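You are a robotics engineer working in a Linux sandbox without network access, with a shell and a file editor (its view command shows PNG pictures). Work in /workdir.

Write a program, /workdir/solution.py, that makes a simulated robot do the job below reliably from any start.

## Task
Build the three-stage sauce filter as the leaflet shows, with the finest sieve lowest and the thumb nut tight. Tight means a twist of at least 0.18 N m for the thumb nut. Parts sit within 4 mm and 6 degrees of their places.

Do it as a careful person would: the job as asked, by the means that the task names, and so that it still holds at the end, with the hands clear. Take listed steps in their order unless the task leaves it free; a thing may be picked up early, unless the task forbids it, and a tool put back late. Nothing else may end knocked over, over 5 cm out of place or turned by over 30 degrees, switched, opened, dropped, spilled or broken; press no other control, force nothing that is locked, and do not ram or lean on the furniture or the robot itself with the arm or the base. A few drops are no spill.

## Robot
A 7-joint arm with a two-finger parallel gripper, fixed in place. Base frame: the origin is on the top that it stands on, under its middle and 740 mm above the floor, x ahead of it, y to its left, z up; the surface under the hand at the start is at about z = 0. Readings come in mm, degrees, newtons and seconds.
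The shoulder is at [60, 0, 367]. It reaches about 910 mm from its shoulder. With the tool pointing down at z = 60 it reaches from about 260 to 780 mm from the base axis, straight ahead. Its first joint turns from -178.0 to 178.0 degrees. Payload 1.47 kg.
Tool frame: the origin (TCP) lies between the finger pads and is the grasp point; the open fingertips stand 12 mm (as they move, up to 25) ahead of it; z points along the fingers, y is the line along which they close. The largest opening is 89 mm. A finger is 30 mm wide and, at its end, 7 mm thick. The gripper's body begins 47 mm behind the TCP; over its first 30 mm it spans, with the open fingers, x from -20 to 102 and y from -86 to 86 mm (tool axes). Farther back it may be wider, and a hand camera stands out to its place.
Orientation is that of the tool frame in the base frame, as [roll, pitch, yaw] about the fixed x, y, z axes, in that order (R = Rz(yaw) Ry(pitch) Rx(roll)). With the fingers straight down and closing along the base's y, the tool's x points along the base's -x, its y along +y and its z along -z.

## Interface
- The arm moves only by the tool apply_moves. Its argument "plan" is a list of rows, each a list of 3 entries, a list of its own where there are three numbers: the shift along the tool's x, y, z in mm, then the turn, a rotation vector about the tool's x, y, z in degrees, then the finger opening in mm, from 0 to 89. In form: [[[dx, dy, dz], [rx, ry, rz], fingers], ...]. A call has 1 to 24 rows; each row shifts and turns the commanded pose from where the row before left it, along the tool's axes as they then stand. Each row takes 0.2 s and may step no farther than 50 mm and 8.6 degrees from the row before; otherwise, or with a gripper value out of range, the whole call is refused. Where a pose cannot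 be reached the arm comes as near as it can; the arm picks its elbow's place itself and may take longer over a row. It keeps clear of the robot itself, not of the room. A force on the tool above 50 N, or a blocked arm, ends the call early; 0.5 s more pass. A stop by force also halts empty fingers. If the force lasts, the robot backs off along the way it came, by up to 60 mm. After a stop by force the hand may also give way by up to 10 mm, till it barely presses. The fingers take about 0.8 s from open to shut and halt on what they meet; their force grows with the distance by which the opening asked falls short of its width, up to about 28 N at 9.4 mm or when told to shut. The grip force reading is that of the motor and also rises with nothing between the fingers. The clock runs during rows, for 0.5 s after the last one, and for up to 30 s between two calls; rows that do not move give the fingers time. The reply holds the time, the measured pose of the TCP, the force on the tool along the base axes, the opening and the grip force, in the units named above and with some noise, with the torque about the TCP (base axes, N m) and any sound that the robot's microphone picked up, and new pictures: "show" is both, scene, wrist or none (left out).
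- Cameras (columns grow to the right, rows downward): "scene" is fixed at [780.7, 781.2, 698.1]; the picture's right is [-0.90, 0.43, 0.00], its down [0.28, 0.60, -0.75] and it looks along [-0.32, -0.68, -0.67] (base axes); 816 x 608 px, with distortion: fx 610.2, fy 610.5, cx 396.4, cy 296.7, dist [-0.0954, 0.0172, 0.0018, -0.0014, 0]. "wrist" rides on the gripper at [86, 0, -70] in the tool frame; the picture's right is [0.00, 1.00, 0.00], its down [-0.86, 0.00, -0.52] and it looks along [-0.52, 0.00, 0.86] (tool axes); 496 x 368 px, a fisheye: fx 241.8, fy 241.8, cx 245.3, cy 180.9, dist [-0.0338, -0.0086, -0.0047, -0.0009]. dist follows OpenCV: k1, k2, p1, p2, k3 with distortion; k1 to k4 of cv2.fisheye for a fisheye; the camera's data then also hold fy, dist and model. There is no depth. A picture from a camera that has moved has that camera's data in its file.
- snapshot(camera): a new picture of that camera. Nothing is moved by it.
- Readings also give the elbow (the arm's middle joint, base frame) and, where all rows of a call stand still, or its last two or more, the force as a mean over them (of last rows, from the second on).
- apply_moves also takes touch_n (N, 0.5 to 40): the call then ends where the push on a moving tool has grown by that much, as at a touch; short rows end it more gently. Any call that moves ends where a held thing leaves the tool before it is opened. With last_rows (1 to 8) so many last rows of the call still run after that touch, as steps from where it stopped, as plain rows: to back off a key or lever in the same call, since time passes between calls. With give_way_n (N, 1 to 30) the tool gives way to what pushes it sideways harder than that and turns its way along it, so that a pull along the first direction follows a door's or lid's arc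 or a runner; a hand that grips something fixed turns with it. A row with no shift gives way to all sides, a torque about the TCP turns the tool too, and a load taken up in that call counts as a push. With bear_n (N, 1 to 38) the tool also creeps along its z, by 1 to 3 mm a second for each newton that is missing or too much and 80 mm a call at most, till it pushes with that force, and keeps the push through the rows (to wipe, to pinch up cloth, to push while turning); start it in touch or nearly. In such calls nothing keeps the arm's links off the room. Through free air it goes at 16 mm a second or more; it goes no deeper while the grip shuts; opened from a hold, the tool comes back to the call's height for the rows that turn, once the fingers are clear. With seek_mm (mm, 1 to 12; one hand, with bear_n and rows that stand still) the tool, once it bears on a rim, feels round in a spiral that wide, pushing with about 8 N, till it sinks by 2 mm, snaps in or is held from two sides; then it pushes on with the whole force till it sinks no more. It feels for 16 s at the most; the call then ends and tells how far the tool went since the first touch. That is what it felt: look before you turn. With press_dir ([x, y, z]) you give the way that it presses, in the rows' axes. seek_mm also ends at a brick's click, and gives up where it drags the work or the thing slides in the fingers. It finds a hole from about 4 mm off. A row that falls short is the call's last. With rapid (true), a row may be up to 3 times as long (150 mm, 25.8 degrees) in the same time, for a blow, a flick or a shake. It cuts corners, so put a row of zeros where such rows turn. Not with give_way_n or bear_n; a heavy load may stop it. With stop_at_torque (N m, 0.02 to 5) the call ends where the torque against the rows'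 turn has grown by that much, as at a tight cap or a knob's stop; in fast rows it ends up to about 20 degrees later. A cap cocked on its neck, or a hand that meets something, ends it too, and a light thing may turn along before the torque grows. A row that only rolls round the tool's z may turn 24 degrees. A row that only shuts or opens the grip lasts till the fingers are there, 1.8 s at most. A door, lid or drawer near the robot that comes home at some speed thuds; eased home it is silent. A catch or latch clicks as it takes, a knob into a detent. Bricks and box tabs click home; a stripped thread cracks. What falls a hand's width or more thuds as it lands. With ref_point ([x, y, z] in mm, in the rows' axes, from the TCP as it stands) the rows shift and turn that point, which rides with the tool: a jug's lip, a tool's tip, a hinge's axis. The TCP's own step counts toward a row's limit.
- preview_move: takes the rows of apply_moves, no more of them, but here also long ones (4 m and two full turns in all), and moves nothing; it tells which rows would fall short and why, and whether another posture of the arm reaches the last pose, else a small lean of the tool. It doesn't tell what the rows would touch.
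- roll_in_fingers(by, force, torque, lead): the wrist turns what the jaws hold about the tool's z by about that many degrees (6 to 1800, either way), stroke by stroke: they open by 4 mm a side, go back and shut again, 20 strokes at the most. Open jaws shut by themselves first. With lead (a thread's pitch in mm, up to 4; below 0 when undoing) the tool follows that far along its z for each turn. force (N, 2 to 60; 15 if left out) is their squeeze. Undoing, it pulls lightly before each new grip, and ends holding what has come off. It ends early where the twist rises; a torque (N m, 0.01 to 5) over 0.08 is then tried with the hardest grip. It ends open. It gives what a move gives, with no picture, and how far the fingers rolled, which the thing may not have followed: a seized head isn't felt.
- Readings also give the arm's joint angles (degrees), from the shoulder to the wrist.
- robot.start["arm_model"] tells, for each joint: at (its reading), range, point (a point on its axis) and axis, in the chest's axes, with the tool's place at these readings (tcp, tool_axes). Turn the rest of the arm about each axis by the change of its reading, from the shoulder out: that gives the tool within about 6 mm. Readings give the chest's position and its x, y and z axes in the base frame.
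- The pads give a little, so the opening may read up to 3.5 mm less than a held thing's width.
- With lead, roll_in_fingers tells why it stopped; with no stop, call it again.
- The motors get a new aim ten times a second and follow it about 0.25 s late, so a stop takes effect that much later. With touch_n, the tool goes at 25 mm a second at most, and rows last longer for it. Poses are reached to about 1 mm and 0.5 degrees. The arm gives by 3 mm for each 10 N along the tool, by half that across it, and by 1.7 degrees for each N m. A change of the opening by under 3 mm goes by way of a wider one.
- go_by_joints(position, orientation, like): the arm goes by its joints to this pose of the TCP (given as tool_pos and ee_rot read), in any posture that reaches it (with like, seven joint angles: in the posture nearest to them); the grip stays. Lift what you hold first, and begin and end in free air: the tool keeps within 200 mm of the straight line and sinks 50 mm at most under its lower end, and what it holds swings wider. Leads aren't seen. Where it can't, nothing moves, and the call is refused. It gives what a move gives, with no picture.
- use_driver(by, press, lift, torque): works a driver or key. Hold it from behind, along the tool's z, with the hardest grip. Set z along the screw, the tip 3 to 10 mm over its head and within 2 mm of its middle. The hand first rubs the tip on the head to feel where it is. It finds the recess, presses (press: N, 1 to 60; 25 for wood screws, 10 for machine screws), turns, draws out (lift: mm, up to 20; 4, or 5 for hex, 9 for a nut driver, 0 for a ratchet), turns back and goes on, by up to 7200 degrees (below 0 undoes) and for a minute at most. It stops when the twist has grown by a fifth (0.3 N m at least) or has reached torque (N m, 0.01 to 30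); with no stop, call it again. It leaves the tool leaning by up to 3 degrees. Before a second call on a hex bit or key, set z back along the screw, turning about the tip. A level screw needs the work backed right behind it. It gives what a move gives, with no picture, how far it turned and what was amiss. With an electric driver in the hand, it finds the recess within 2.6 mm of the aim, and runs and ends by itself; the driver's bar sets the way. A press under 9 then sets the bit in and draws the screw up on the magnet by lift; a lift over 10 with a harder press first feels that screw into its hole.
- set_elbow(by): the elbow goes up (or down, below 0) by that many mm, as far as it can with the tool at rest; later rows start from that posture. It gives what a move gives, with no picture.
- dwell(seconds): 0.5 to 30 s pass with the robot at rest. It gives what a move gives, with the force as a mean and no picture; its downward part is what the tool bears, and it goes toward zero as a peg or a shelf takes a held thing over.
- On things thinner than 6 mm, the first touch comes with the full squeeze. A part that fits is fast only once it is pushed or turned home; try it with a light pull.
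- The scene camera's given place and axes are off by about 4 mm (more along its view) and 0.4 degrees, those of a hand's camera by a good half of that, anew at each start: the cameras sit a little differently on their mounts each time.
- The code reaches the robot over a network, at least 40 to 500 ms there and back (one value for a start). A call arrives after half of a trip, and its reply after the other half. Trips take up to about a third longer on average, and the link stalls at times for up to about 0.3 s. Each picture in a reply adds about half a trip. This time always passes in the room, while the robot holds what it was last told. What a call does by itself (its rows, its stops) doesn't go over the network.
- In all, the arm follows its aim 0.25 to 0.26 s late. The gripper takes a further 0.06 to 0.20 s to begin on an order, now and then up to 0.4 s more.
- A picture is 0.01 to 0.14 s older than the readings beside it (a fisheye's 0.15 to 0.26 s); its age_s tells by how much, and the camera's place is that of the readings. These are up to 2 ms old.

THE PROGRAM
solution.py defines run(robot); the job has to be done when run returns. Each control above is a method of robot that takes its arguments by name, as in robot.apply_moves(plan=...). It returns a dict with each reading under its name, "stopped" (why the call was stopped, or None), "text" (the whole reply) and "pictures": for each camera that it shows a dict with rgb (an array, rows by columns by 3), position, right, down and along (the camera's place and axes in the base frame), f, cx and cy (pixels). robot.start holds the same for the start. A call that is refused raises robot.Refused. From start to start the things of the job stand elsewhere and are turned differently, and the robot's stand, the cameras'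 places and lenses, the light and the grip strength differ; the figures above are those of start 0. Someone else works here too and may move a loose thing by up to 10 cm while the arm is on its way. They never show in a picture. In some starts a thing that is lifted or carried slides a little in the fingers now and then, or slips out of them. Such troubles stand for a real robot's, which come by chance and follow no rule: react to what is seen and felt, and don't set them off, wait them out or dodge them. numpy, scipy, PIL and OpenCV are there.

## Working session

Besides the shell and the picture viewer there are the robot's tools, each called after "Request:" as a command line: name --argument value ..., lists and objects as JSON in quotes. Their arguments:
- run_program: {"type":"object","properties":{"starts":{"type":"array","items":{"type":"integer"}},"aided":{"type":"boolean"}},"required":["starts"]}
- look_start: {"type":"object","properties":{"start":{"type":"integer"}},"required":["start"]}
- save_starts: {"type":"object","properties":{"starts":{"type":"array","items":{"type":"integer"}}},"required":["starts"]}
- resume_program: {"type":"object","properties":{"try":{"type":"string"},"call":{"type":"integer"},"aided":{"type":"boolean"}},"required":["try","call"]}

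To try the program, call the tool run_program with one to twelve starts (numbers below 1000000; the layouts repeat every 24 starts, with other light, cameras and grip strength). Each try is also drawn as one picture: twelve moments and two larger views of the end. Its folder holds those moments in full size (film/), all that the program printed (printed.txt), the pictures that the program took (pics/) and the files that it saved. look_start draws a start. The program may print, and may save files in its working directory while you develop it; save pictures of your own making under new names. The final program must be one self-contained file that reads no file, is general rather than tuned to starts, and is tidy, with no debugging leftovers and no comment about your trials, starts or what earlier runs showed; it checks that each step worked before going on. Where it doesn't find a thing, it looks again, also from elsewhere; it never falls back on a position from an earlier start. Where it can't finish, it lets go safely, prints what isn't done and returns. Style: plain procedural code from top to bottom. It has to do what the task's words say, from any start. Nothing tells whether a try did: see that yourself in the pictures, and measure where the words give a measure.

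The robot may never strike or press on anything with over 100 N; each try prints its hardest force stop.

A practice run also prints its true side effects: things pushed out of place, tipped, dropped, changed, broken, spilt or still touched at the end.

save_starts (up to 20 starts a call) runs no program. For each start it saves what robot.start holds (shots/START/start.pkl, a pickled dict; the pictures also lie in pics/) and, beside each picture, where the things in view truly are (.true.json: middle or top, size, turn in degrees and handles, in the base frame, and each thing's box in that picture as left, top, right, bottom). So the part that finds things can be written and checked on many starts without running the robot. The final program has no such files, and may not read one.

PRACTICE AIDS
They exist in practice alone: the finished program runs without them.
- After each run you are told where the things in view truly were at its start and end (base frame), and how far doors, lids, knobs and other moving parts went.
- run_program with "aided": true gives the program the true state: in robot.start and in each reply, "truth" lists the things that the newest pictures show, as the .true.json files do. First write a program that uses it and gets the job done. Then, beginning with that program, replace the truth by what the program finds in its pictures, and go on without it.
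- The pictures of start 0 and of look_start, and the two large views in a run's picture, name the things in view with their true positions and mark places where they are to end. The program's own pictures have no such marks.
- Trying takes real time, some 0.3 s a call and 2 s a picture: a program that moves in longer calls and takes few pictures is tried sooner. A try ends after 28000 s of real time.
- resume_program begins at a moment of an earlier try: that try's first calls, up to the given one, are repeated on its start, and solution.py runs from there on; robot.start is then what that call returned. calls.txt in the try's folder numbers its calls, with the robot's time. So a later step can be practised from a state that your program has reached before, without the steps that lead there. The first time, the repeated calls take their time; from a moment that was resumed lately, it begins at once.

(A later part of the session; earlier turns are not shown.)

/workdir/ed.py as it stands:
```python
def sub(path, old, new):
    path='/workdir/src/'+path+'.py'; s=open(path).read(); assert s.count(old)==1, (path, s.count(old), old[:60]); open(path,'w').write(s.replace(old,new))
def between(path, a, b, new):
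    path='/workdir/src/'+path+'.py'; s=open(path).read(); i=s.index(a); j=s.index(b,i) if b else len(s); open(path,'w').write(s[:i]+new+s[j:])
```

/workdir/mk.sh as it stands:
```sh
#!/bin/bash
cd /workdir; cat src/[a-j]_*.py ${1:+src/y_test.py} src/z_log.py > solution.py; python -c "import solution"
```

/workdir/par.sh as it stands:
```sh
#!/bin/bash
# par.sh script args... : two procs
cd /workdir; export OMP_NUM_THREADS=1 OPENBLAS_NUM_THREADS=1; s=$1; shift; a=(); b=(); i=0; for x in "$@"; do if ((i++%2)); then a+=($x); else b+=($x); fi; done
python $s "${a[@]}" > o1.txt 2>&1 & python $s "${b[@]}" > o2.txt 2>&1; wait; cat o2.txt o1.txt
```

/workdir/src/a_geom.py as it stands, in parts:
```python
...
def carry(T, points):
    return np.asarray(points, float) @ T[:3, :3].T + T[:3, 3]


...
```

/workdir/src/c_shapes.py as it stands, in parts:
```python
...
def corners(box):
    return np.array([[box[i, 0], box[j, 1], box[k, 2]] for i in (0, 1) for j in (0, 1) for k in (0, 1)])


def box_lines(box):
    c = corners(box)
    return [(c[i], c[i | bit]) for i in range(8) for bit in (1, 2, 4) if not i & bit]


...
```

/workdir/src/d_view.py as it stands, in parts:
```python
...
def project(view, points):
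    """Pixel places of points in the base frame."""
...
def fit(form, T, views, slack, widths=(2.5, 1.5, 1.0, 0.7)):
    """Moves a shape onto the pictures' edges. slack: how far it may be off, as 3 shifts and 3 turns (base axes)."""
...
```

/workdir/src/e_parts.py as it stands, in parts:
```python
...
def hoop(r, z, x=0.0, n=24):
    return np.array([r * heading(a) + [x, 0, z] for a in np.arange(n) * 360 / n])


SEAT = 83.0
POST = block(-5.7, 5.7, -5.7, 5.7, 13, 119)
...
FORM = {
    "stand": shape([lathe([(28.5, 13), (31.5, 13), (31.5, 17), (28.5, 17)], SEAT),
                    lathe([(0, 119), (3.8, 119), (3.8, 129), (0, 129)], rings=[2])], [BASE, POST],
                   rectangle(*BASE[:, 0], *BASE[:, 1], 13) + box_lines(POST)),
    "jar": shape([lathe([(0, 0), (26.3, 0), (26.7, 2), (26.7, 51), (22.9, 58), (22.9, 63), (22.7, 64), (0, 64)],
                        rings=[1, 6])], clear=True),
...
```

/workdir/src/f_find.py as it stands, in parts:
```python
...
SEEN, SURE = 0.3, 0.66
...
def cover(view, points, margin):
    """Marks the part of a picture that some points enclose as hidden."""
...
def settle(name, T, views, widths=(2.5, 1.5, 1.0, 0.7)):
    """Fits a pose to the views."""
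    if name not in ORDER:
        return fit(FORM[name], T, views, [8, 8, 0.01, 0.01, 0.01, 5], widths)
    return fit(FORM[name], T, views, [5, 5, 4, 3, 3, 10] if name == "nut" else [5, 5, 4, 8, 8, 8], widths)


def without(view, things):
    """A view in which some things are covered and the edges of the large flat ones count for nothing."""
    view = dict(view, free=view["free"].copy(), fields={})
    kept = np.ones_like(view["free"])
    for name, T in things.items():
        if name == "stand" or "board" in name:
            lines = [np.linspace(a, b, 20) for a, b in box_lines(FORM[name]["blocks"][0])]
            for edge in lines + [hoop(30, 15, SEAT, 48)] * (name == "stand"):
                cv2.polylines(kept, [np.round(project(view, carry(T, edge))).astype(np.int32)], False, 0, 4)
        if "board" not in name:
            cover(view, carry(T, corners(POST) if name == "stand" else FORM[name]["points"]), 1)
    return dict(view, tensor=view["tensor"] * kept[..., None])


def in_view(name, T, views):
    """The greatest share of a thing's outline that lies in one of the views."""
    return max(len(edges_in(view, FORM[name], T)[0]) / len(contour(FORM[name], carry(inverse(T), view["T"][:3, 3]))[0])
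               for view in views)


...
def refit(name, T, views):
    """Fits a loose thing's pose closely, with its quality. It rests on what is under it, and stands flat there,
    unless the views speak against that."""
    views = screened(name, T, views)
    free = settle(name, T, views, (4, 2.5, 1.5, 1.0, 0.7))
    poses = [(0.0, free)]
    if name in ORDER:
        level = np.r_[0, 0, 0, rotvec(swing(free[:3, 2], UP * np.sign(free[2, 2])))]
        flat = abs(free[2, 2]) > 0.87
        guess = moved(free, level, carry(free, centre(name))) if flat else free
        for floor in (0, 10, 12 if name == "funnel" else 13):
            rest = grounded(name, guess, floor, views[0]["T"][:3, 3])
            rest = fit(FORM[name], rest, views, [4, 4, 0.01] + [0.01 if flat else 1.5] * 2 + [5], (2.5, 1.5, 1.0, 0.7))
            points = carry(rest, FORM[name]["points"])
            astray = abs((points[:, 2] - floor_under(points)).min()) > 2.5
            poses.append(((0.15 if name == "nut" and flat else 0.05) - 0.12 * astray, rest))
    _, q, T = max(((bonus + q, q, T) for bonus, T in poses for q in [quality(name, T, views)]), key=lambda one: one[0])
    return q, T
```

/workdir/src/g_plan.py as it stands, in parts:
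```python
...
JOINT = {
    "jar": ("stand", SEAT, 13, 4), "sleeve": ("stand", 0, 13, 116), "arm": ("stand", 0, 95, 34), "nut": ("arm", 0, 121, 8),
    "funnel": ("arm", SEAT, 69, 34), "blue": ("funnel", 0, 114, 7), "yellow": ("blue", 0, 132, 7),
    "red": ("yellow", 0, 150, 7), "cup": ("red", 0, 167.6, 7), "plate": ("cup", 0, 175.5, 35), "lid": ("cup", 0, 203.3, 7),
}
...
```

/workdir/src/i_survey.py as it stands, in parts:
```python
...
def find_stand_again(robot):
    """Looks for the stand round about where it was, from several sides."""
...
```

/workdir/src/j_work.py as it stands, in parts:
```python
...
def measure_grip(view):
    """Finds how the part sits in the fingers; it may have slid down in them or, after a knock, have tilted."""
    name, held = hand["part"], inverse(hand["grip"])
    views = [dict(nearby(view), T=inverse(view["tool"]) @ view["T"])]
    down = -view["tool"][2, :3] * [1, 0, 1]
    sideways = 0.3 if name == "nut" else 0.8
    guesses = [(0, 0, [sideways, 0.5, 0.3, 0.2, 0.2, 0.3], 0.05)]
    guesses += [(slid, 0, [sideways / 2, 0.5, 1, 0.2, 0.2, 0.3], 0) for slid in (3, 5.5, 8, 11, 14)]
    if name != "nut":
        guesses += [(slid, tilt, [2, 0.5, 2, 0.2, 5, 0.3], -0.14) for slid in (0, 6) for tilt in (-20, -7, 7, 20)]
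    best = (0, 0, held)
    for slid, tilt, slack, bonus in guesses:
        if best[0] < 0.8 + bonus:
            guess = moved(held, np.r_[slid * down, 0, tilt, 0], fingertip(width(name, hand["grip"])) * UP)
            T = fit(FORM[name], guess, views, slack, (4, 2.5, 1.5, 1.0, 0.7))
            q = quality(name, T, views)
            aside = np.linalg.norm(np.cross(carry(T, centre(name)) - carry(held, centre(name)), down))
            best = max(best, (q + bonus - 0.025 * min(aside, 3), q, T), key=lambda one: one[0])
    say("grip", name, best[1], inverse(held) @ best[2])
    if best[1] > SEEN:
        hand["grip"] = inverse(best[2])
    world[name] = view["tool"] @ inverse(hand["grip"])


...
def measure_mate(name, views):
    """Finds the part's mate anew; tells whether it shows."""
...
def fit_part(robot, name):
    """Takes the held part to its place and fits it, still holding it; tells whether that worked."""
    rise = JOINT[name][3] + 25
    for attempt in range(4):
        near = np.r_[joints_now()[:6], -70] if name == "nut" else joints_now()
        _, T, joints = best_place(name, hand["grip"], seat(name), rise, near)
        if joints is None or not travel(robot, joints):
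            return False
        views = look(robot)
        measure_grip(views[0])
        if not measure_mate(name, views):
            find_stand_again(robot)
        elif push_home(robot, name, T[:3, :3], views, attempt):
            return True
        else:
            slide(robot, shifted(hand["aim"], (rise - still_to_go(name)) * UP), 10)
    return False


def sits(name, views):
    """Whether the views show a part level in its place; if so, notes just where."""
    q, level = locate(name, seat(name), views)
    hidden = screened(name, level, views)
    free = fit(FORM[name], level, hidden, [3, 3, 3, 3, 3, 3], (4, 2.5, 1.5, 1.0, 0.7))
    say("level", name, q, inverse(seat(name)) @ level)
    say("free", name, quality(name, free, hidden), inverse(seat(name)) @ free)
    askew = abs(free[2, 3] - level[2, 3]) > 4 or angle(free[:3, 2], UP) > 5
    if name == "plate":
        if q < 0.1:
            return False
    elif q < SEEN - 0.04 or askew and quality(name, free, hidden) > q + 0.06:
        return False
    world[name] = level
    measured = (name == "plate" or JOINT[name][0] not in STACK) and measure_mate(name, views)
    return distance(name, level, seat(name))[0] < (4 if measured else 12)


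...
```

View /workdir/my/rv.png

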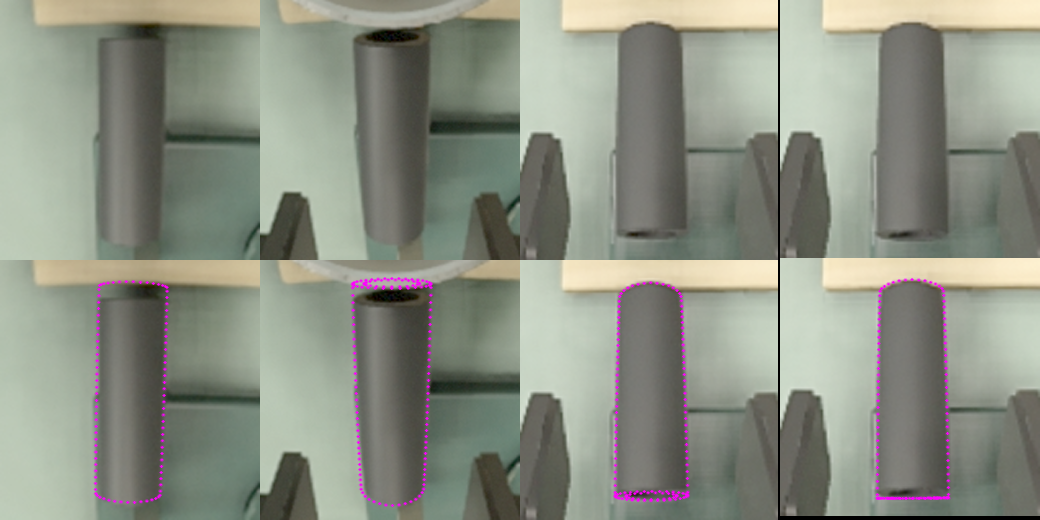

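```bash
cd /workdir && cat > /tmp/e.py <<'E'
from ed import *
between('f_find','def without(','def in_view(','''def quiet(view, things):
    """A view in which the edges of the stand and the boards, where they are among some things, count for nothing."""
    kept = np.ones_like(view["free"])
    for name, T in things.items():
        if name == "stand" or "board" in name:
            lines = [np.linspace(a, b, 20) for a, b in box_lines(FORM[name]["blocks"][0])]
            for edge in lines + [hoop(30, 15, SEAT, 48)] * (name == "stand"):
                cv2.polylines(kept, [np.round(project(view, carry(T, edge))).astype(np.int32)], False, 0, 4)
    return dict(view, tensor=view["tensor"] * kept[..., None], fields={})


def without(view, things):
    """A view in which some things are covered."""
    view = dict(quiet(view, things), free=view["free"].copy())
    for name, T in things.items():
        if "board" not in name:
            cover(view, carry(T, corners(POST) if name == "stand" else FORM[name]["points"]), 1)
    return view


''')
sub('f_find','''    free = settle(name, T, views, (4, 2.5, 1.5, 1.0, 0.7))
    poses = [(0.0, free)]
''','''    calm = [quiet(view, world) for view in views]
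    free = settle(name, T, calm, (4, 2.5, 1.5, 1.0, 0.7))
    poses = [(0.0, free)]
''')
sub('f_find','rest = fit(FORM[name], rest, views,','rest = fit(FORM[name], rest, calm,')
sub('j_work','    if best[1] > SEEN:\n','    if best[1] > SEEN - 0.1:\n')
sub('j_work','''    rise = JOINT[name][3] + 25
''','''    rise, stand_checked = JOINT[name][3] + 25, False
''')
sub('j_work','''        if not measure_mate(name, views):
            find_stand_again(robot)
''','''        if not measure_mate(name, views) and not stand_checked:
            find_stand_again(robot)
            stand_checked = True
''')
sub('j_work','elif q < SEEN - 0.04 or askew','elif q < SEEN + 0.02 - 0.06 * len(views) or askew')
E
python /tmp/e.py; ./mk.sh; ./par.sh t36.py $(cd runs; ls -d 013* 014* 015* | grep -v -e 58 -e 86); ./mk.sh test
```

```text
start29 183 red hover 0.29 close 0.38 [-0.1  0.8  0.9] 0/0
start29 214 plate hover 0.28 close 0.35 [0.5 1.1 0.8] 0/0
start51 60 nut hover 0.50 close 0.00 [31.6 76.7  0.5] 0/0
jar 17 [0.99 0.37 0.48] | sleeve 17 [0.7  0.18 0.64] | arm 17 [1.03 0.14 0.64] | nut 31 [3.78 1.22 0.46] | funnel 14 [0.7  0.11 0.49] | blue 15 [1.31 0.2  0.52] | yellow 14 [1.3  0.22 0.5 ] | red 14 [1.36 0.02 0.48] | cup 15 [0.84 0.12 0.58] | plate 13 [1.34 0.02 0.56] | lid 14 [1.68 0.09 0.68] | 
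start28 14 jar hover 0.47 close 0.31 [ 0.1 -0.5 -0. ] 0/0
start28 80 arm hover 0.61 close 0.04 [64.6 49.4 -6.9] 6/0
start61 36 sleeve hover 0.61 close 0.63 [-0.5  1.1 -1.1] 82/73
start72 157 plate hover 0.50 close 0.00 [45.6 60.5  0.8] 0/0
start84 16 jar hover 0.43 close 0.06 [-21.  -36.7   1. ] 0/1
jar 16 [3.64 0.46 0.44] | sleeve 21 [0.94 0.63 0.65] | arm 15 [6.23 0.47 0.63] | nut 17 [0.76 0.3  0.49] | funnel 17 [0.8  0.04 0.54] | blue 14 [1.21 0.15 0.55] | yellow 14 [1.16 0.05 0.52] | red 14 [1.32 0.37 0.49] | cup 14 [0.72 0.13 0.61] | plate 19 [5.2  0.05 0.52] | lid 14 [1.62 0.09 0.68] | 
```

Request:
run_program --starts '[96,97,99,100,101,102,103,104,107,111,112,115]' --aided true

```text
start 96: the program ran to its end; ended at 530 s after 125 calls; force stops 0; side effects: sieve funnel on the floor; picture: runs/016_start96/film.png
truly, at the start (base frame, mm): sieve stand middle [501.0, 168.0, 65.0], turned -134.0 degrees; catch jar middle [685.0, 431.0, 42.0], turned -136.0 degrees; long sleeve middle [484.0, 361.0, 41.0], turned -40.0 degrees; ring arm middle [717.0, 325.0, 23.0], turned 134.0 degrees; steel funnel middle [556.0, 306.0, 38.0], turned -136.0 degrees; fine blue sieve middle [272.0, 1.0, 23.0], turned -44.0 degrees; medium yellow sieve middle [375.0, 67.0, 23.0], turned 87.0 degrees; coarse red sieve middle [255.0, 144.0, 13.0], turned -55.0 degrees; feed cup middle [336.0, -162.0, 22.0], turned -62.0 degrees; splash plate middle [262.0, -108.0, 26.0], turned -107.0 degrees; feed cup lid middle [474.0, 11.0, 20.0], turned 65.0 degrees; thumb nut middle [588.0, 230.0, 22.0], turned -20.0 degrees; sieve board middle [311.0, -7.0, 5.0], turned -135.0 degrees; filter leaflet middle [708.0, -21.0, 133.0], turned -133.0 degrees
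truly, at the end (base frame, mm): sieve stand middle [452.0, 208.0, 65.0], turned -135.0 degrees; catch jar middle [685.0, 431.0, 42.0], turned -136.0 degrees; long sleeve middle [484.0, 361.0, 41.0], turned -40.0 degrees; ring arm middle [717.0, 325.0, 23.0], turned 134.0 degrees; fine blue sieve middle [272.0, 1.0, 23.0], turned -44.0 degrees; medium yellow sieve middle [377.0, 67.0, 23.0], turned 86.0 degrees; coarse red sieve middle [167.0, 207.0, 13.0], turned 45.0 degrees; feed cup middle [336.0, -162.0, 22.0], turned -62.0 degrees; splash plate middle [380.0, 140.0, 22.0], turned -80.0 degrees; feed cup lid middle [382.0, 261.0, 23.0], turned 97.0 degrees; thumb nut middle [588.0, 230.0, 22.0], turned -20.0 degrees; sieve board middle [311.0, -7.0, 5.0], turned -135.0 degrees
solution.py:1353: UserWarning: Gimbal lock detected. Setting third angle to zero since it is not possible to uniquely determine all angles.
  return way is not None and all(swing_to(robot, q) for q in way)
cpu 315.5 fitted 0 REFUSED go_by_joints it found no way there; nothing moved|The funnel slipped out of the fingers.|The lid slipped out of the fingers.|REFUSED go_by_joints it found no way there; nothing moved|The plate slipped out of the fingers.|The red slipped out of the fingers.|Not done: the red could not be taken. Still to fit: jar, sleeve, arm, nut, funnel, blue, yellow, red, cup, plate, lid.

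start 97: the program ran to its end; ended at 1021 s after 321 calls; force stops 0; side effects: none; picture: runs/016_start97/film.png
truly, at the start (base frame, mm): sieve stand middle [513.0, 182.0, 65.0], turned -136.0 degrees; catch jar middle [803.0, 289.0, 32.0], turned 82.0 degrees; long sleeve middle [650.0, 410.0, 51.0], turned -135.0 degrees; ring arm middle [747.0, 369.0, 23.0], turned 135.0 degrees; steel funnel middle [595.0, 280.0, 36.0], turned 178.0 degrees; fine blue sieve middle [298.0, 69.0, 23.0], turned -44.0 degrees; medium yellow sieve middle [378.0, 134.0, 23.0], turned -136.0 degrees; coarse red sieve middle [357.0, -141.0, 13.0], turned 14.0 degrees; feed cup middle [296.0, -81.0, 32.0], turned 37.0 degrees; splash plate middle [397.0, -42.0, 26.0], turned 23.0 degrees; feed cup lid middle [472.0, 29.0, 24.0], turned 89.0 degrees; thumb nut middle [696.0, 256.0, 22.0], turned -89.0 degrees; sieve board middle [349.0, 30.0, 5.0], turned -136.0 degrees
truly, at the end (base frame, mm): sieve stand middle [519.0, 181.0, 65.0], turned -141.0 degrees; catch jar middle [500.0, 206.0, 45.0], turned 104.0 degrees; long sleeve middle [552.0, 141.0, 54.0], turned -157.0 degrees; ring arm middle [520.0, 181.0, 108.0], turned -142.0 degrees; steel funnel middle [501.0, 204.0, 95.0], turned -127.0 degrees; fine blue sieve middle [501.0, 205.0, 126.0], turned -52.0 degrees; medium yellow sieve middle [501.0, 204.0, 144.0], turned -143.0 degrees; coarse red sieve middle [501.0, 204.0, 162.0], turned 100.0 degrees; feed cup middle [501.0, 205.0, 189.0], turned 74.0 degrees; feed cup lid middle [501.0, 204.0, 217.0], turned 116.0 degrees; thumb nut middle [552.0, 140.0, 132.0], turned -137.0 degrees; filter leaflet middle [718.0, -17.0, 133.0], turned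 -131.0 degrees; sieve board middle [349.0, 30.0, 5.0], turned -136.0 degrees; funnel board middle [686.0, 368.0, 23.0], turned -135.0 degrees
solution.py:1353: UserWarning: Gimbal lock detected. Setting third angle to zero since it is not possible to uniquely determine all angles.
  return way is not None and all(swing_to(robot, q) for q in way)
cpu 338.9 fitted 11 REFUSED go_by_joints it found no way there; nothing moved|The funnel slipped out of the fingers.|The lid slipped out of the fingers.|The plate slipped out of the fingers.|The red slipped out of the fingers.|The filter is built and the thumb nut is tight.

start 99: the program ran to its end; ended at 1030 s after 254 calls; force stops 0; side effects: sieve funnel on the floor; picture: runs/016_start99/film.png
truly, at the start (base frame, mm): sieve stand middle [450.0, 133.0, 65.0], turned -132.0 degrees; catch jar middle [638.0, 400.0, 42.0], turned -137.0 degrees; long sleeve middle [624.0, 208.0, 51.0], turned 153.0 degrees; ring arm middle [719.0, 241.0, 21.0], turned 36.0 degrees; steel funnel middle [506.0, 277.0, 38.0], turned -137.0 degrees; fine blue sieve middle [218.0, -18.0, 23.0], turned 60.0 degrees; medium yellow sieve middle [327.0, 37.0, 23.0], turned -45.0 degrees; coarse red sieve middle [211.0, 107.0, 13.0], turned 105.0 degrees; feed cup middle [306.0, -202.0, 22.0], turned 51.0 degrees; splash plate middle [304.0, -71.0, 26.0], turned -135.0 degrees; feed cup lid middle [411.0, -33.0, 24.0], turned 29.0 degrees; thumb nut middle [536.0, 192.0, 22.0], turned -19.0 degrees; sieve board middle [276.0, -42.0, 5.0], turned -135.0 degrees; filter leaflet middle [629.0, -78.0, 133.0], turned -127.0 degrees
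truly, at the end (base frame, mm): sieve stand middle [450.0, 133.0, 65.0], turned -132.0 degrees; catch jar middle [426.0, 153.0, 45.0], turned -149.0 degrees; long sleeve middle [490.0, 98.0, 54.0], turned 142.0 degrees; ring arm middle [451.0, 133.0, 108.0], turned -132.0 degrees; steel funnel middle [336.0, 892.0, -720.0], turned 31.0 degrees; fine blue sieve middle [218.0, -18.0, 23.0], turned 60.0 degrees; medium yellow sieve middle [288.0, 221.0, 13.0], turned -84.0 degrees; coarse red sieve middle [211.0, 107.0, 13.0], turned 105.0 degrees; feed cup middle [393.0, 380.0, 22.0], turned -178.0 degrees; splash plate middle [304.0, -71.0, 26.0], turned -135.0 degrees; feed cup lid middle [411.0, -33.0, 24.0], turned 29.0 degrees; funnel board middle [605.0, 295.0, 23.0], turned -137.0 degrees
solution.py:1353: UserWarning: Gimbal lock detected. Setting third angle to zero since it is not possible to uniquely determine all angles.
  return way is not None and all(swing_to(robot, q) for q in way)
cpu 352.6 fitted 4 The cup slipped out of the fingers.|REFUSED go_by_joints it found no way there; nothing moved|The funnel slipped out of the fingers.|The yellow slipped out of the fingers.|The nut slipped out of the fingers.|Not done: the funnel could not be taken. Still to fit: funnel, blue, yellow, red, cup, plate, lid.

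start 100: the program ran to its end; ended at 1191 s after 390 calls; force stops 0; side effects: none; picture: runs/016_start100/film.png
truly, at the start (base frame, mm): sieve stand middle [266.0, -349.0, 65.0], turned -90.0 degrees; catch jar middle [187.0, -2.0, 42.0], turned -88.0 degrees; long sleeve middle [158.0, -293.0, 13.0], turned 178.0 degrees; ring arm middle [375.0, -48.0, 19.0], turned 117.0 degrees; steel funnel middle [194.0, -182.0, 38.0], turned -88.0 degrees; fine blue sieve middle [170.0, -678.0, 23.0], turned -90.0 degrees; medium yellow sieve middle [170.0, -492.0, 23.0], turned -90.0 degrees; coarse red sieve middle [148.0, -581.0, 23.0], turned -70.0 degrees; feed cup middle [303.0, -614.0, 32.0], turned 150.0 degrees; splash plate middle [360.0, -707.0, 16.0], turned -42.0 degrees; feed cup lid middle [300.0, -487.0, 24.0], turned 52.0 degrees; thumb nut middle [324.0, -183.0, 22.0], turned 41.0 degrees; sieve board middle [225.0, -585.0, 5.0], turned -90.0 degrees
truly, at the end (base frame, mm): sieve stand middle [266.0, -346.0, 65.0], turned -88.0 degrees; catch jar middle [236.0, -347.0, 45.0], turned 156.0 degrees; long sleeve middle [319.0, -344.0, 54.0], turned 59.0 degrees; ring arm middle [267.0, -346.0, 108.0], turned -89.0 degrees; steel funnel middle [236.0, -347.0, 95.0], turned -67.0 degrees; fine blue sieve middle [236.0, -347.0, 126.0], turned -105.0 degrees; medium yellow sieve middle [236.0, -347.0, 144.0], turned 38.0 degrees; coarse red sieve middle [236.0, -346.0, 162.0], turned 6.0 degrees; feed cup middle [236.0, -346.0, 189.0], turned 83.0 degrees; feed cup lid middle [235.0, -346.0, 217.0], turned 38.0 degrees; thumb nut middle [319.0, -344.0, 132.0], turned 109.0 degrees; filter leaflet middle [502.0, -352.0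, 133.0], turned -86.0 degrees; sieve board middle [225.0, -585.0, 5.0], turned -90.0 degrees; funnel board middle [246.0, -94.0, 23.0], turned -88.0 degrees
solution.py:1353: UserWarning: Gimbal lock detected. Setting third angle to zero since it is not possible to uniquely determine all angles.
  return way is not None and all(swing_to(robot, q) for q in way)
cpu 260.3 fitted 11 The plate slipped out of the fingers.|The yellow slipped out of the fingers.|REFUSED go_by_joints it found no way there; nothing moved|The cup slipped out of the fingers.|The lid slipped out of the fingers.|The lid slipped out of the fingers.|The filter is built and the thumb nut is tight.

start 101: the program ran to its end; ended at 888 s after 284 calls; force stops 0; side effects: none; picture: runs/016_start101/film.png
truly, at the start (base frame, mm): sieve stand middle [507.0, -133.0, 65.0], turned -35.0 degrees; catch jar middle [198.0, 42.0, 42.0], turned -45.0 degrees; long sleeve middle [471.0, 15.0, 41.0], turned -144.0 degrees; ring arm middle [303.0, 76.0, 23.0], turned -135.0 degrees; steel funnel middle [404.0, -50.0, 36.0], turned -45.0 degrees; fine blue sieve middle [670.0, -430.0, 23.0], turned -45.0 degrees; medium yellow sieve middle [496.0, -383.0, 13.0], turned -162.0 degrees; coarse red sieve middle [604.0, -364.0, 23.0], turned -45.0 degrees; feed cup middle [810.0, -298.0, 22.0], turned -123.0 degrees; splash plate middle [672.0, -297.0, 26.0], turned -45.0 degrees; feed cup lid middle [608.0, -243.0, 24.0], turned 88.0 degrees; thumb nut middle [665.0, -180.0, 12.0], turned 108.0 degrees; funnel board middle [304.0, 14.0, 23.0], turned -45.0 degrees; filter leaflet middle [643.0, 87.0, 133.0], turned -49.0 degrees; sieve board middle [643.0, -325.0, 5.0], turned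 -45.0 degrees
truly, at the end (base frame, mm): sieve stand middle [507.0, -131.0, 65.0], turned -35.0 degrees; catch jar middle [488.0, -156.0, 45.0], turned -171.0 degrees; long sleeve middle [538.0, -89.0, 54.0], turned -150.0 degrees; ring arm middle [507.0, -130.0, 108.0], turned -36.0 degrees; steel funnel middle [488.0, -156.0, 95.0], turned -36.0 degrees; fine blue sieve middle [489.0, -156.0, 126.0], turned -22.0 degrees; medium yellow sieve middle [489.0, -157.0, 144.0], turned -125.0 degrees; coarse red sieve middle [489.0, -157.0, 162.0], turned 86.0 degrees; feed cup middle [488.0, -157.0, 189.0], turned -156.0 degrees; feed cup lid middle [487.0, -157.0, 217.0], turned 36.0 degrees; thumb nut middle [537.0, -88.0, 132.0], turned -80.0 degrees; filter leaflet middle [643.0, 87.0, 133.0], turned -49.0 degrees; sieve board middle [643.0, -325.0, 5.0], turned -45.0 degrees; funnel board middle [304.0, 14.0, 23.0], turned -45.0 degrees
solution.py:1353: UserWarning: Gimbal lock detected. Setting third angle to zero since it is not possible to uniquely determine all angles.
  return way is not None and all(swing_to(robot, q) for q in way)
cpu 169.0 fitted 11 The cup slipped out of the fingers.|The red slipped out of the fingers.|The nut slipped out of the fingers.|REFUSED go_by_joints it found no way there; nothing moved|The jar slipped out of the fingers.|The filter is built and the thumb nut is tight.

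start 102: the program ran to its end; ended at 987 s after 330 calls; force stops 0; side effects: none; picture: runs/016_start102/film.png
truly, at the start (base frame, mm): sieve stand middle [536.0, 202.0, 65.0], turned -140.0 degrees; catch jar middle [714.0, 474.0, 42.0], turned -135.0 degrees; long sleeve middle [704.0, 222.0, 41.0], turned 116.0 degrees; ring arm middle [747.0, 369.0, 23.0], turned 135.0 degrees; steel funnel middle [587.0, 347.0, 38.0], turned -135.0 degrees; fine blue sieve middle [240.0, -31.0, 23.0], turned -123.0 degrees; medium yellow sieve middle [307.0, 94.0, 23.0], turned 130.0 degrees; coarse red sieve middle [389.0, -141.0, 13.0], turned -9.0 degrees; feed cup middle [319.0, -83.0, 32.0], turned -123.0 degrees; splash plate middle [422.0, -19.0, 26.0], turned 29.0 degrees; feed cup lid middle [421.0, 72.0, 24.0], turned -123.0 degrees; thumb nut middle [506.0, 59.0, 15.0], turned 4.0 degrees; filter leaflet middle [682.0, -16.0, 133.0], turned -140.0 degrees; sieve board middle [337.0, 16.0, 5.0], turned -123.0 degrees
truly, at the end (base frame, mm): sieve stand middle [536.0, 201.0, 65.0], turned -141.0 degrees; catch jar middle [516.0, 224.0, 45.0], turned -141.0 degrees; long sleeve middle [569.0, 160.0, 54.0], turned 130.0 degrees; ring arm middle [537.0, 201.0, 108.0], turned -141.0 degrees; steel funnel middle [517.0, 225.0, 95.0], turned 31.0 degrees; fine blue sieve middle [518.0, 226.0, 126.0], turned -101.0 degrees; medium yellow sieve middle [518.0, 226.0, 144.0], turned 146.0 degrees; coarse red sieve middle [518.0, 226.0, 162.0], turned 72.0 degrees; feed cup middle [517.0, 226.0, 189.0], turned -90.0 degrees; feed cup lid middle [518.0, 227.0, 217.0], turned 5.0 degrees; thumb nut middle [569.0, 160.0, 132.0], turned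 -60.0 degrees; filter leaflet middle [682.0, -16.0, 133.0], turned -140.0 degrees; funnel board middle [686.0, 368.0, 23.0], turned -135.0 degrees; sieve board middle [337.0, 16.0, 5.0], turned -123.0 degrees
solution.py:1353: UserWarning: Gimbal lock detected. Setting third angle to zero since it is not possible to uniquely determine all angles.
  return way is not None and all(swing_to(robot, q) for q in way)
cpu 251.6 fitted 11 REFUSED go_by_joints it found no way there; nothing moved|The funnel slipped out of the fingers.|The lid slipped out of the fingers.|The plate slipped out of the fingers.|The red slipped out of the fingers.|REFUSED go_by_joints it found no way there; nothing moved|The filter is built and the thumb nut is tight.

start 103: the program ran to its end; ended at 954 s after 320 calls; force stops 0; side effects: none; picture: runs/016_start103/film.png
truly, at the start (base frame, mm): sieve stand middle [457.0, 145.0, 65.0], turned 48.0 degrees; catch jar middle [643.0, 403.0, 42.0], turned -135.0 degrees; long sleeve middle [652.0, 170.0, 41.0], turned 100.0 degrees; ring arm middle [742.0, 262.0, 20.0], turned 125.0 degrees; steel funnel middle [516.0, 276.0, 38.0], turned -135.0 degrees; fine blue sieve middle [355.0, -162.0, 13.0], turned 175.0 degrees; medium yellow sieve middle [236.0, 103.0, 13.0], turned -120.0 degrees; coarse red sieve middle [216.0, -6.0, 23.0], turned 1.0 degrees; feed cup middle [204.0, -186.0, 28.0], turned 16.0 degrees; splash plate middle [288.0, -105.0, 26.0], turned -90.0 degrees; feed cup lid middle [406.0, -55.0, 22.0], turned 151.0 degrees; thumb nut middle [578.0, 200.0, 22.0], turned -135.0 degrees; funnel board middle [615.0, 297.0, 23.0], turned -135.0 degrees
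truly, at the end (base frame, mm): sieve stand middle [454.0, 142.0, 65.0], turned 51.0 degrees; catch jar middle [477.0, 124.0, 45.0], turned -84.0 degrees; long sleeve middle [412.0, 175.0, 54.0], turned 108.0 degrees; ring arm middle [453.0, 143.0, 108.0], turned 51.0 degrees; steel funnel middle [476.0, 122.0, 95.0], turned 151.0 degrees; fine blue sieve middle [476.0, 122.0, 126.0], turned -120.0 degrees; medium yellow sieve middle [477.0, 122.0, 144.0], turned -175.0 degrees; coarse red sieve middle [478.0, 123.0, 162.0], turned -36.0 degrees; feed cup middle [478.0, 123.0, 189.0], turned 49.0 degrees; feed cup lid middle [478.0, 123.0, 217.0], turned -148.0 degrees; thumb nut middle [413.0, 175.0, 132.0], turned -40.0 degrees; filter leaflet middle [670.0, -53.0, 133.0], turned -132.0 degrees; funnel board middle [615.0, 297.0, 23.0], turned -135.0 degrees; sieve board middle [276.0, -42.0, 5.0], turned -135.0 degrees
solution.py:1353: UserWarning: Gimbal lock detected. Setting third angle to zero since it is not possible to uniquely determine all angles.
  return way is not None and all(swing_to(robot, q) for q in way)
cpu 267.4 fitted 11 REFUSED go_by_joints it found no way there; nothing moved|The funnel slipped out of the fingers.|The lid slipped out of the fingers.|The plate slipped out of the fingers.|The red slipped out of the fingers.|REFUSED go_by_joints it found no way there; nothing moved|The filter is built and the thumb nut is tight.

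start 104: the program ran to its end; ended at 1440 s after 452 calls; force stops 0; side effects: none; picture: runs/016_start104/film.png
truly, at the start (base frame, mm): sieve stand middle [484.0, 238.0, 65.0], turned -132.0 degrees; catch jar middle [679.0, 509.0, 42.0], turned -135.0 degrees; long sleeve middle [580.0, 321.0, 51.0], turned 70.0 degrees; ring arm middle [798.0, 344.0, 18.0], turned 73.0 degrees; steel funnel middle [552.0, 382.0, 38.0], turned -135.0 degrees; fine blue sieve middle [371.0, -74.0, 13.0], turned -59.0 degrees; medium yellow sieve middle [338.0, 168.0, 23.0], turned -135.0 degrees; coarse red sieve middle [265.0, 86.0, 23.0], turned 36.0 degrees; feed cup middle [274.0, -30.0, 32.0], turned -135.0 degrees; splash plate middle [360.0, 53.0, 26.0], turned 90.0 degrees; feed cup lid middle [427.0, 113.0, 24.0], turned 77.0 degrees; thumb nut middle [649.0, 223.0, 17.0], turned 55.0 degrees; filter leaflet middle [645.0, 28.0, 133.0], turned -132.0 degrees; sieve board middle [311.0, 64.0, 5.0], turned -135.0 degrees; funnel board middle [651.0, 403.0, 23.0], turned -135.0 degrees
truly, at the end (base frame, mm): sieve stand middle [483.0, 235.0, 65.0], turned -134.0 degrees; catch jar middle [461.0, 256.0, 45.0], turned 50.0 degrees; long sleeve middle [522.0, 198.0, 54.0], turned 72.0 degrees; ring arm middle [484.0, 235.0, 108.0], turned -134.0 degrees; steel funnel middle [462.0, 257.0, 95.0], turned -149.0 degrees; fine blue sieve middle [462.0, 257.0, 126.0], turned -9.0 degrees; medium yellow sieve middle [462.0, 258.0, 144.0], turned -149.0 degrees; coarse red sieve middle [462.0, 257.0, 162.0], turned -60.0 degrees; feed cup middle [461.0, 256.0, 189.0], turned -119.0 degrees; feed cup lid middle [462.0, 256.0, 217.0], turned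 22.0 degrees; thumb nut middle [521.0, 199.0, 132.0], turned -33.0 degrees; filter leaflet middle [645.0, 28.0, 133.0], turned -132.0 degrees; funnel board middle [651.0, 403.0, 23.0], turned -135.0 degrees; sieve board middle [311.0, 64.0, 5.0], turned -135.0 degrees
cpu 354.1 fitted 11 The jar slipped out of the fingers.|The red slipped out of the fingers.|REFUSED go_by_joints it found no way there; nothing moved|The plate slipped out of the fingers.|The lid slipped out of the fingers.|REFUSED go_by_joints it found no way there; nothing moved|REFUSED go_by_joints it found no way there; nothing moved|REFUSED go_by_joints it found no way there; nothing moved|The filter is built and the thumb nut is tight.

start 107: the program ran to its end; ended at 1074 s after 337 calls; force stops 0; side effects: none; picture: runs/016_start107/film.png
truly, at the start (base frame, mm): sieve stand middle [490.0, 225.0, 65.0], turned -135.0 degrees; catch jar middle [679.0, 509.0, 42.0], turned -135.0 degrees; long sleeve middle [524.0, 244.0, 26.0], turned 151.0 degrees; ring arm middle [712.0, 404.0, 23.0], turned 135.0 degrees; steel funnel middle [551.0, 382.0, 38.0], turned -135.0 degrees; fine blue sieve middle [223.0, 52.0, 23.0], turned -136.0 degrees; medium yellow sieve middle [257.0, 206.0, 13.0], turned -86.0 degrees; coarse red sieve middle [290.0, 117.0, 23.0], turned -136.0 degrees; feed cup middle [328.0, -22.0, 32.0], turned 7.0 degrees; splash plate middle [427.0, 46.0, 26.0], turned -174.0 degrees; feed cup lid middle [388.0, 150.0, 24.0], turned -77.0 degrees; thumb nut middle [631.0, 232.0, 12.0], turned 48.0 degrees; sieve board middle [328.0, 77.0, 5.0], turned -136.0 degrees
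truly, at the end (base frame, mm): sieve stand middle [494.0, 222.0, 65.0], turned -138.0 degrees; catch jar middle [474.0, 246.0, 45.0], turned -179.0 degrees; long sleeve middle [530.0, 183.0, 54.0], turned -127.0 degrees; ring arm middle [495.0, 222.0, 108.0], turned -138.0 degrees; steel funnel middle [474.0, 244.0, 95.0], turned 9.0 degrees; fine blue sieve middle [474.0, 245.0, 126.0], turned -140.0 degrees; medium yellow sieve middle [473.0, 245.0, 144.0], turned -73.0 degrees; coarse red sieve middle [473.0, 244.0, 162.0], turned -106.0 degrees; feed cup middle [473.0, 244.0, 189.0], turned 20.0 degrees; feed cup lid middle [473.0, 244.0, 217.0], turned -147.0 degrees; thumb nut middle [530.0, 183.0, 132.0], turned -147.0 degrees; filter leaflet middle [659.0, 11.0, 133.0], turned -131.0 degrees; sieve board middle [328.0, 77.0, 5.0], turned -136.0 degrees; funnel board middle [650.0, 403.0, 23.0], turned -135.0 degrees
cpu 207.5 fitted 11 The funnel slipped out of the fingers.|The jar slipped out of the fingers.|The arm slipped out of the fingers.|REFUSED go_by_joints it found no way there; nothing moved|The lid slipped out of the fingers.|The red slipped out of the fingers.|The filter is built and the thumb nut is tight.

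start 111: the program ran to its end; ended at 963 s after 312 calls; force stops 0; side effects: none; picture: runs/016_start111/film.png
truly, at the start (base frame, mm): sieve stand middle [501.0, 171.0, 65.0], turned -135.0 degrees; catch jar middle [679.0, 439.0, 42.0], turned -135.0 degrees; long sleeve middle [698.0, 206.0, 41.0], turned -175.0 degrees; ring arm middle [712.0, 333.0, 23.0], turned 135.0 degrees; steel funnel middle [551.0, 311.0, 38.0], turned -135.0 degrees; fine blue sieve middle [206.0, -34.0, 23.0], turned -135.0 degrees; medium yellow sieve middle [338.0, 98.0, 23.0], turned -135.0 degrees; coarse red sieve middle [267.0, 42.0, 23.0], turned -148.0 degrees; feed cup middle [337.0, -145.0, 27.0], turned -113.0 degrees; splash plate middle [369.0, -37.0, 26.0], turned -170.0 degrees; feed cup lid middle [466.0, 3.0, 21.0], turned -36.0 degrees; thumb nut middle [757.0, 256.0, 12.0], turned 147.0 degrees
truly, at the end (base frame, mm): sieve stand middle [501.0, 171.0, 65.0], turned -135.0 degrees; catch jar middle [480.0, 192.0, 45.0], turned -120.0 degrees; long sleeve middle [538.0, 133.0, 54.0], turned -77.0 degrees; ring arm middle [502.0, 170.0, 108.0], turned -135.0 degrees; steel funnel middle [480.0, 192.0, 95.0], turned -150.0 degrees; fine blue sieve middle [480.0, 192.0, 126.0], turned 26.0 degrees; medium yellow sieve middle [481.0, 192.0, 144.0], turned -119.0 degrees; coarse red sieve middle [480.0, 192.0, 162.0], turned -132.0 degrees; feed cup middle [480.0, 191.0, 189.0], turned -103.0 degrees; feed cup lid middle [480.0, 192.0, 217.0], turned -36.0 degrees; thumb nut middle [538.0, 134.0, 132.0], turned -179.0 degrees; filter leaflet middle [657.0, -30.0, 133.0], turned -137.0 degrees; funnel board middle [650.0, 333.0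, 23.0], turned -135.0 degrees; sieve board middle [311.0, -7.0, 5.0], turned -135.0 degrees
solution.py:1353: UserWarning: Gimbal lock detected. Setting third angle to zero since it is not possible to uniquely determine all angles.
  return way is not None and all(swing_to(robot, q) for q in way)
cpu 217.6 fitted 11 The sleeve slipped out of the fingers.|REFUSED go_by_joints it found no way there; nothing moved|The blue slipped out of the fingers.|The cup slipped out of the fingers.|REFUSED go_by_joints it found no way there; nothing moved|The plate slipped out of the fingers.|The filter is built and the thumb nut is tight.

start 112: the program ran to its end; ended at 1235 s after 384 calls; force stops 0; side effects: none; picture: runs/016_start112/film.png
truly, at the start (base frame, mm): sieve stand middle [404.0, 70.0, 65.0], turned -136.0 degrees; catch jar middle [602.0, 368.0, 42.0], turned -134.0 degrees; long sleeve middle [481.0, 89.0, 24.0], turned 134.0 degrees; ring arm middle [724.0, 257.0, 20.0], turned 165.0 degrees; steel funnel middle [476.0, 239.0, 38.0], turned -134.0 degrees; fine blue sieve middle [316.0, -203.0, 13.0], turned -137.0 degrees; medium yellow sieve middle [267.0, 27.0, 23.0], turned -135.0 degrees; coarse red sieve middle [191.0, -41.0, 23.0], turned -107.0 degrees; feed cup middle [201.0, -201.0, 32.0], turned 133.0 degrees; splash plate middle [260.0, -144.0, 26.0], turned 155.0 degrees; feed cup lid middle [347.0, -66.0, 24.0], turned -59.0 degrees; thumb nut middle [566.0, 90.0, 12.0], turned 147.0 degrees; filter leaflet middle [597.0, -97.0, 133.0], turned -134.0 degrees; sieve board middle [240.0, -78.0, 5.0], turned -135.0 degrees
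truly, at the end (base frame, mm): sieve stand middle [404.0, 70.0, 65.0], turned -136.0 degrees; catch jar middle [384.0, 92.0, 45.0], turned -104.0 degrees; long sleeve middle [441.0, 33.0, 54.0], turned -166.0 degrees; ring arm middle [405.0, 70.0, 108.0], turned -136.0 degrees; steel funnel middle [383.0, 93.0, 95.0], turned -154.0 degrees; fine blue sieve middle [384.0, 94.0, 126.0], turned -12.0 degrees; medium yellow sieve middle [384.0, 94.0, 144.0], turned -92.0 degrees; coarse red sieve middle [384.0, 93.0, 162.0], turned -78.0 degrees; feed cup middle [384.0, 93.0, 189.0], turned 172.0 degrees; feed cup lid middle [384.0, 92.0, 217.0], turned -45.0 degrees; thumb nut middle [440.0, 32.0, 132.0], turned 5.0 degrees; filter leaflet middle [597.0, -97.0, 133.0], turned -134.0 degrees; sieve board middle [240.0, -78.0, 5.0], turned -135.0 degrees; funnel board middle [575.0, 262.0, 23.0], turned -134.0 degrees
cpu 334.6 fitted 11 The funnel slipped out of the fingers.|REFUSED go_by_joints it found no way there; nothing moved|The blue slipped out of the fingers.|The nut slipped out of the fingers.|The lid slipped out of the fingers.|REFUSED go_by_joints it found no way there; nothing moved|REFUSED go_by_joints it found no way there; nothing moved|The cup slipped out of the fingers.|The cup slipped out of the fingers.|The filter is built and the thumb nut is tight.

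start 115: the program ran to its end; ended at 1219 s after 333 calls; force stops 0; side effects: none; picture: runs/016_start115/film.png
truly, at the start (base frame, mm): sieve stand middle [463.0, 92.0, 65.0], turned -136.0 degrees; catch jar middle [643.0, 403.0, 42.0], turned -135.0 degrees; long sleeve middle [635.0, 197.0, 51.0], turned -134.0 degrees; ring arm middle [677.0, 298.0, 23.0], turned 135.0 degrees; steel funnel middle [732.0, 221.0, 26.0], turned -23.0 degrees; fine blue sieve middle [173.0, -81.0, 23.0], turned -140.0 degrees; medium yellow sieve middle [278.0, 57.0, 23.0], turned -80.0 degrees; coarse red sieve middle [285.0, -67.0, 23.0], turned 177.0 degrees; feed cup middle [234.0, -154.0, 32.0], turned -140.0 degrees; splash plate middle [282.0, -225.0, 16.0], turned 97.0 degrees; feed cup lid middle [376.0, -34.0, 24.0], turned -140.0 degrees; thumb nut middle [561.0, 134.0, 15.0], turned 56.0 degrees; filter leaflet middle [628.0, -95.0, 133.0], turned -131.0 degrees; sieve board middle [279.0, -63.0, 5.0], turned -140.0 degrees; funnel board middle [615.0, 297.0, 23.0], turned -135.0 degrees
truly, at the end (base frame, mm): sieve stand middle [463.0, 90.0, 65.0], turned -138.0 degrees; catch jar middle [442.0, 113.0, 45.0], turned -154.0 degrees; long sleeve middle [499.0, 51.0, 54.0], turned -136.0 degrees; ring arm middle [464.0, 90.0, 108.0], turned -138.0 degrees; steel funnel middle [442.0, 112.0, 95.0], turned -12.0 degrees; fine blue sieve middle [442.0, 112.0, 126.0], turned -129.0 degrees; medium yellow sieve middle [442.0, 112.0, 144.0], turned -52.0 degrees; coarse red sieve middle [443.0, 112.0, 162.0], turned 177.0 degrees; feed cup middle [443.0, 113.0, 189.0], turned -82.0 degrees; feed cup lid middle [443.0, 113.0,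 217.0], turned -75.0 degrees; thumb nut middle [498.0, 51.0, 132.0], turned -120.0 degrees; filter leaflet middle [628.0, -95.0, 133.0], turned -131.0 degrees; sieve board middle [279.0, -63.0, 5.0], turned -140.0 degrees; funnel board middle [615.0, 297.0, 23.0], turned -135.0 degrees
solution.py:1353: UserWarning: Gimbal lock detected. Setting third angle to zero since it is not possible to uniquely determine all angles.
  return way is not None and all(swing_to(robot, q) for q in way)
cpu 359.1 fitted 11 REFUSED go_by_joints it found no way there; nothing moved|The funnel slipped out of the fingers.|The lid slipped out of the fingers.|The plate slipped out of the fingers.|The red slipped out of the fingers.|REFUSED go_by_joints it found no way there; nothing moved|The filter is built and the thumb nut is tight.
```

```bash
cd /workdir && ls && wc -l src/*.py && cat mk.sh o.sh && ls runs | tail -20
```

```text
__pycache__
dev.py
ed.py
geo1.py
geo2.py
geo3.py
geo4.py
geo5.py
kin_test.py
mk.sh
my
o.sh
o1.txt
o2.txt
par.sh
pics
runs
rv.py
rv2.py
shots
solution.py
src
src_bak1
src_bak2
src_bak3
start0
t1.py
t10.py
t11.py
t12.py
t13.py
t14.py
t15.py
t16.py
t17.py
t18.py
t19.py
t2.py
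t20.py
t21.py
t22.py
t23.py
t24.py
t25.py
t26.py
t27.py
t28.py
t29.py
t3.py
t30.py
t31.py
t32.py
t33.py
t34.py
t35.py
t36.py
t37.py
t38.py
t39.py
t4.py
t40.py
t5.py
t6.py
t7.py
t8.py
t9.py
    64 src/a_geom.py
    75 src/b_kin.py
   100 src/c_shapes.py
   187 src/d_view.py
   163 src/e_parts.py
   350 src/f_find.py
   334 src/g_plan.py
    91 src/h_move.py
   180 src/i_survey.py
   387 src/j_work.py
    24 src/x_hand.py
    53 src/x_show.py
    71 src/x_t.py
    26 src/y_test.py
    35 src/z_log.py
  2140 total
#!/bin/bash
cd /workdir; cat src/[a-j]_*.py ${1:+src/y_test.py} src/z_log.py > solution.py; python -c "import solution"
#!/bin/bash
# o.sh RUN from to : compact log
sed -n "/$2/,/${3:-NOTHING}/p" /workdir/runs/$1/out.txt | sed 's/ yaw -\?0\.[0-9]$//; s/ tilt 0\.[0-3]@-\?[0-9]*//; s/ \[\] / /; s/stopped in row/row/; s/, /,/g' | cut -c1-${4:-170}
015_start77
015_start80
015_start81
015_start82
015_start84
015_start85
015_start86
015_start95
016_start100
016_start101
016_start102
016_start103
016_start104
016_start107
016_start111
016_start112
016_start115
016_start96
016_start97
016_start99
```

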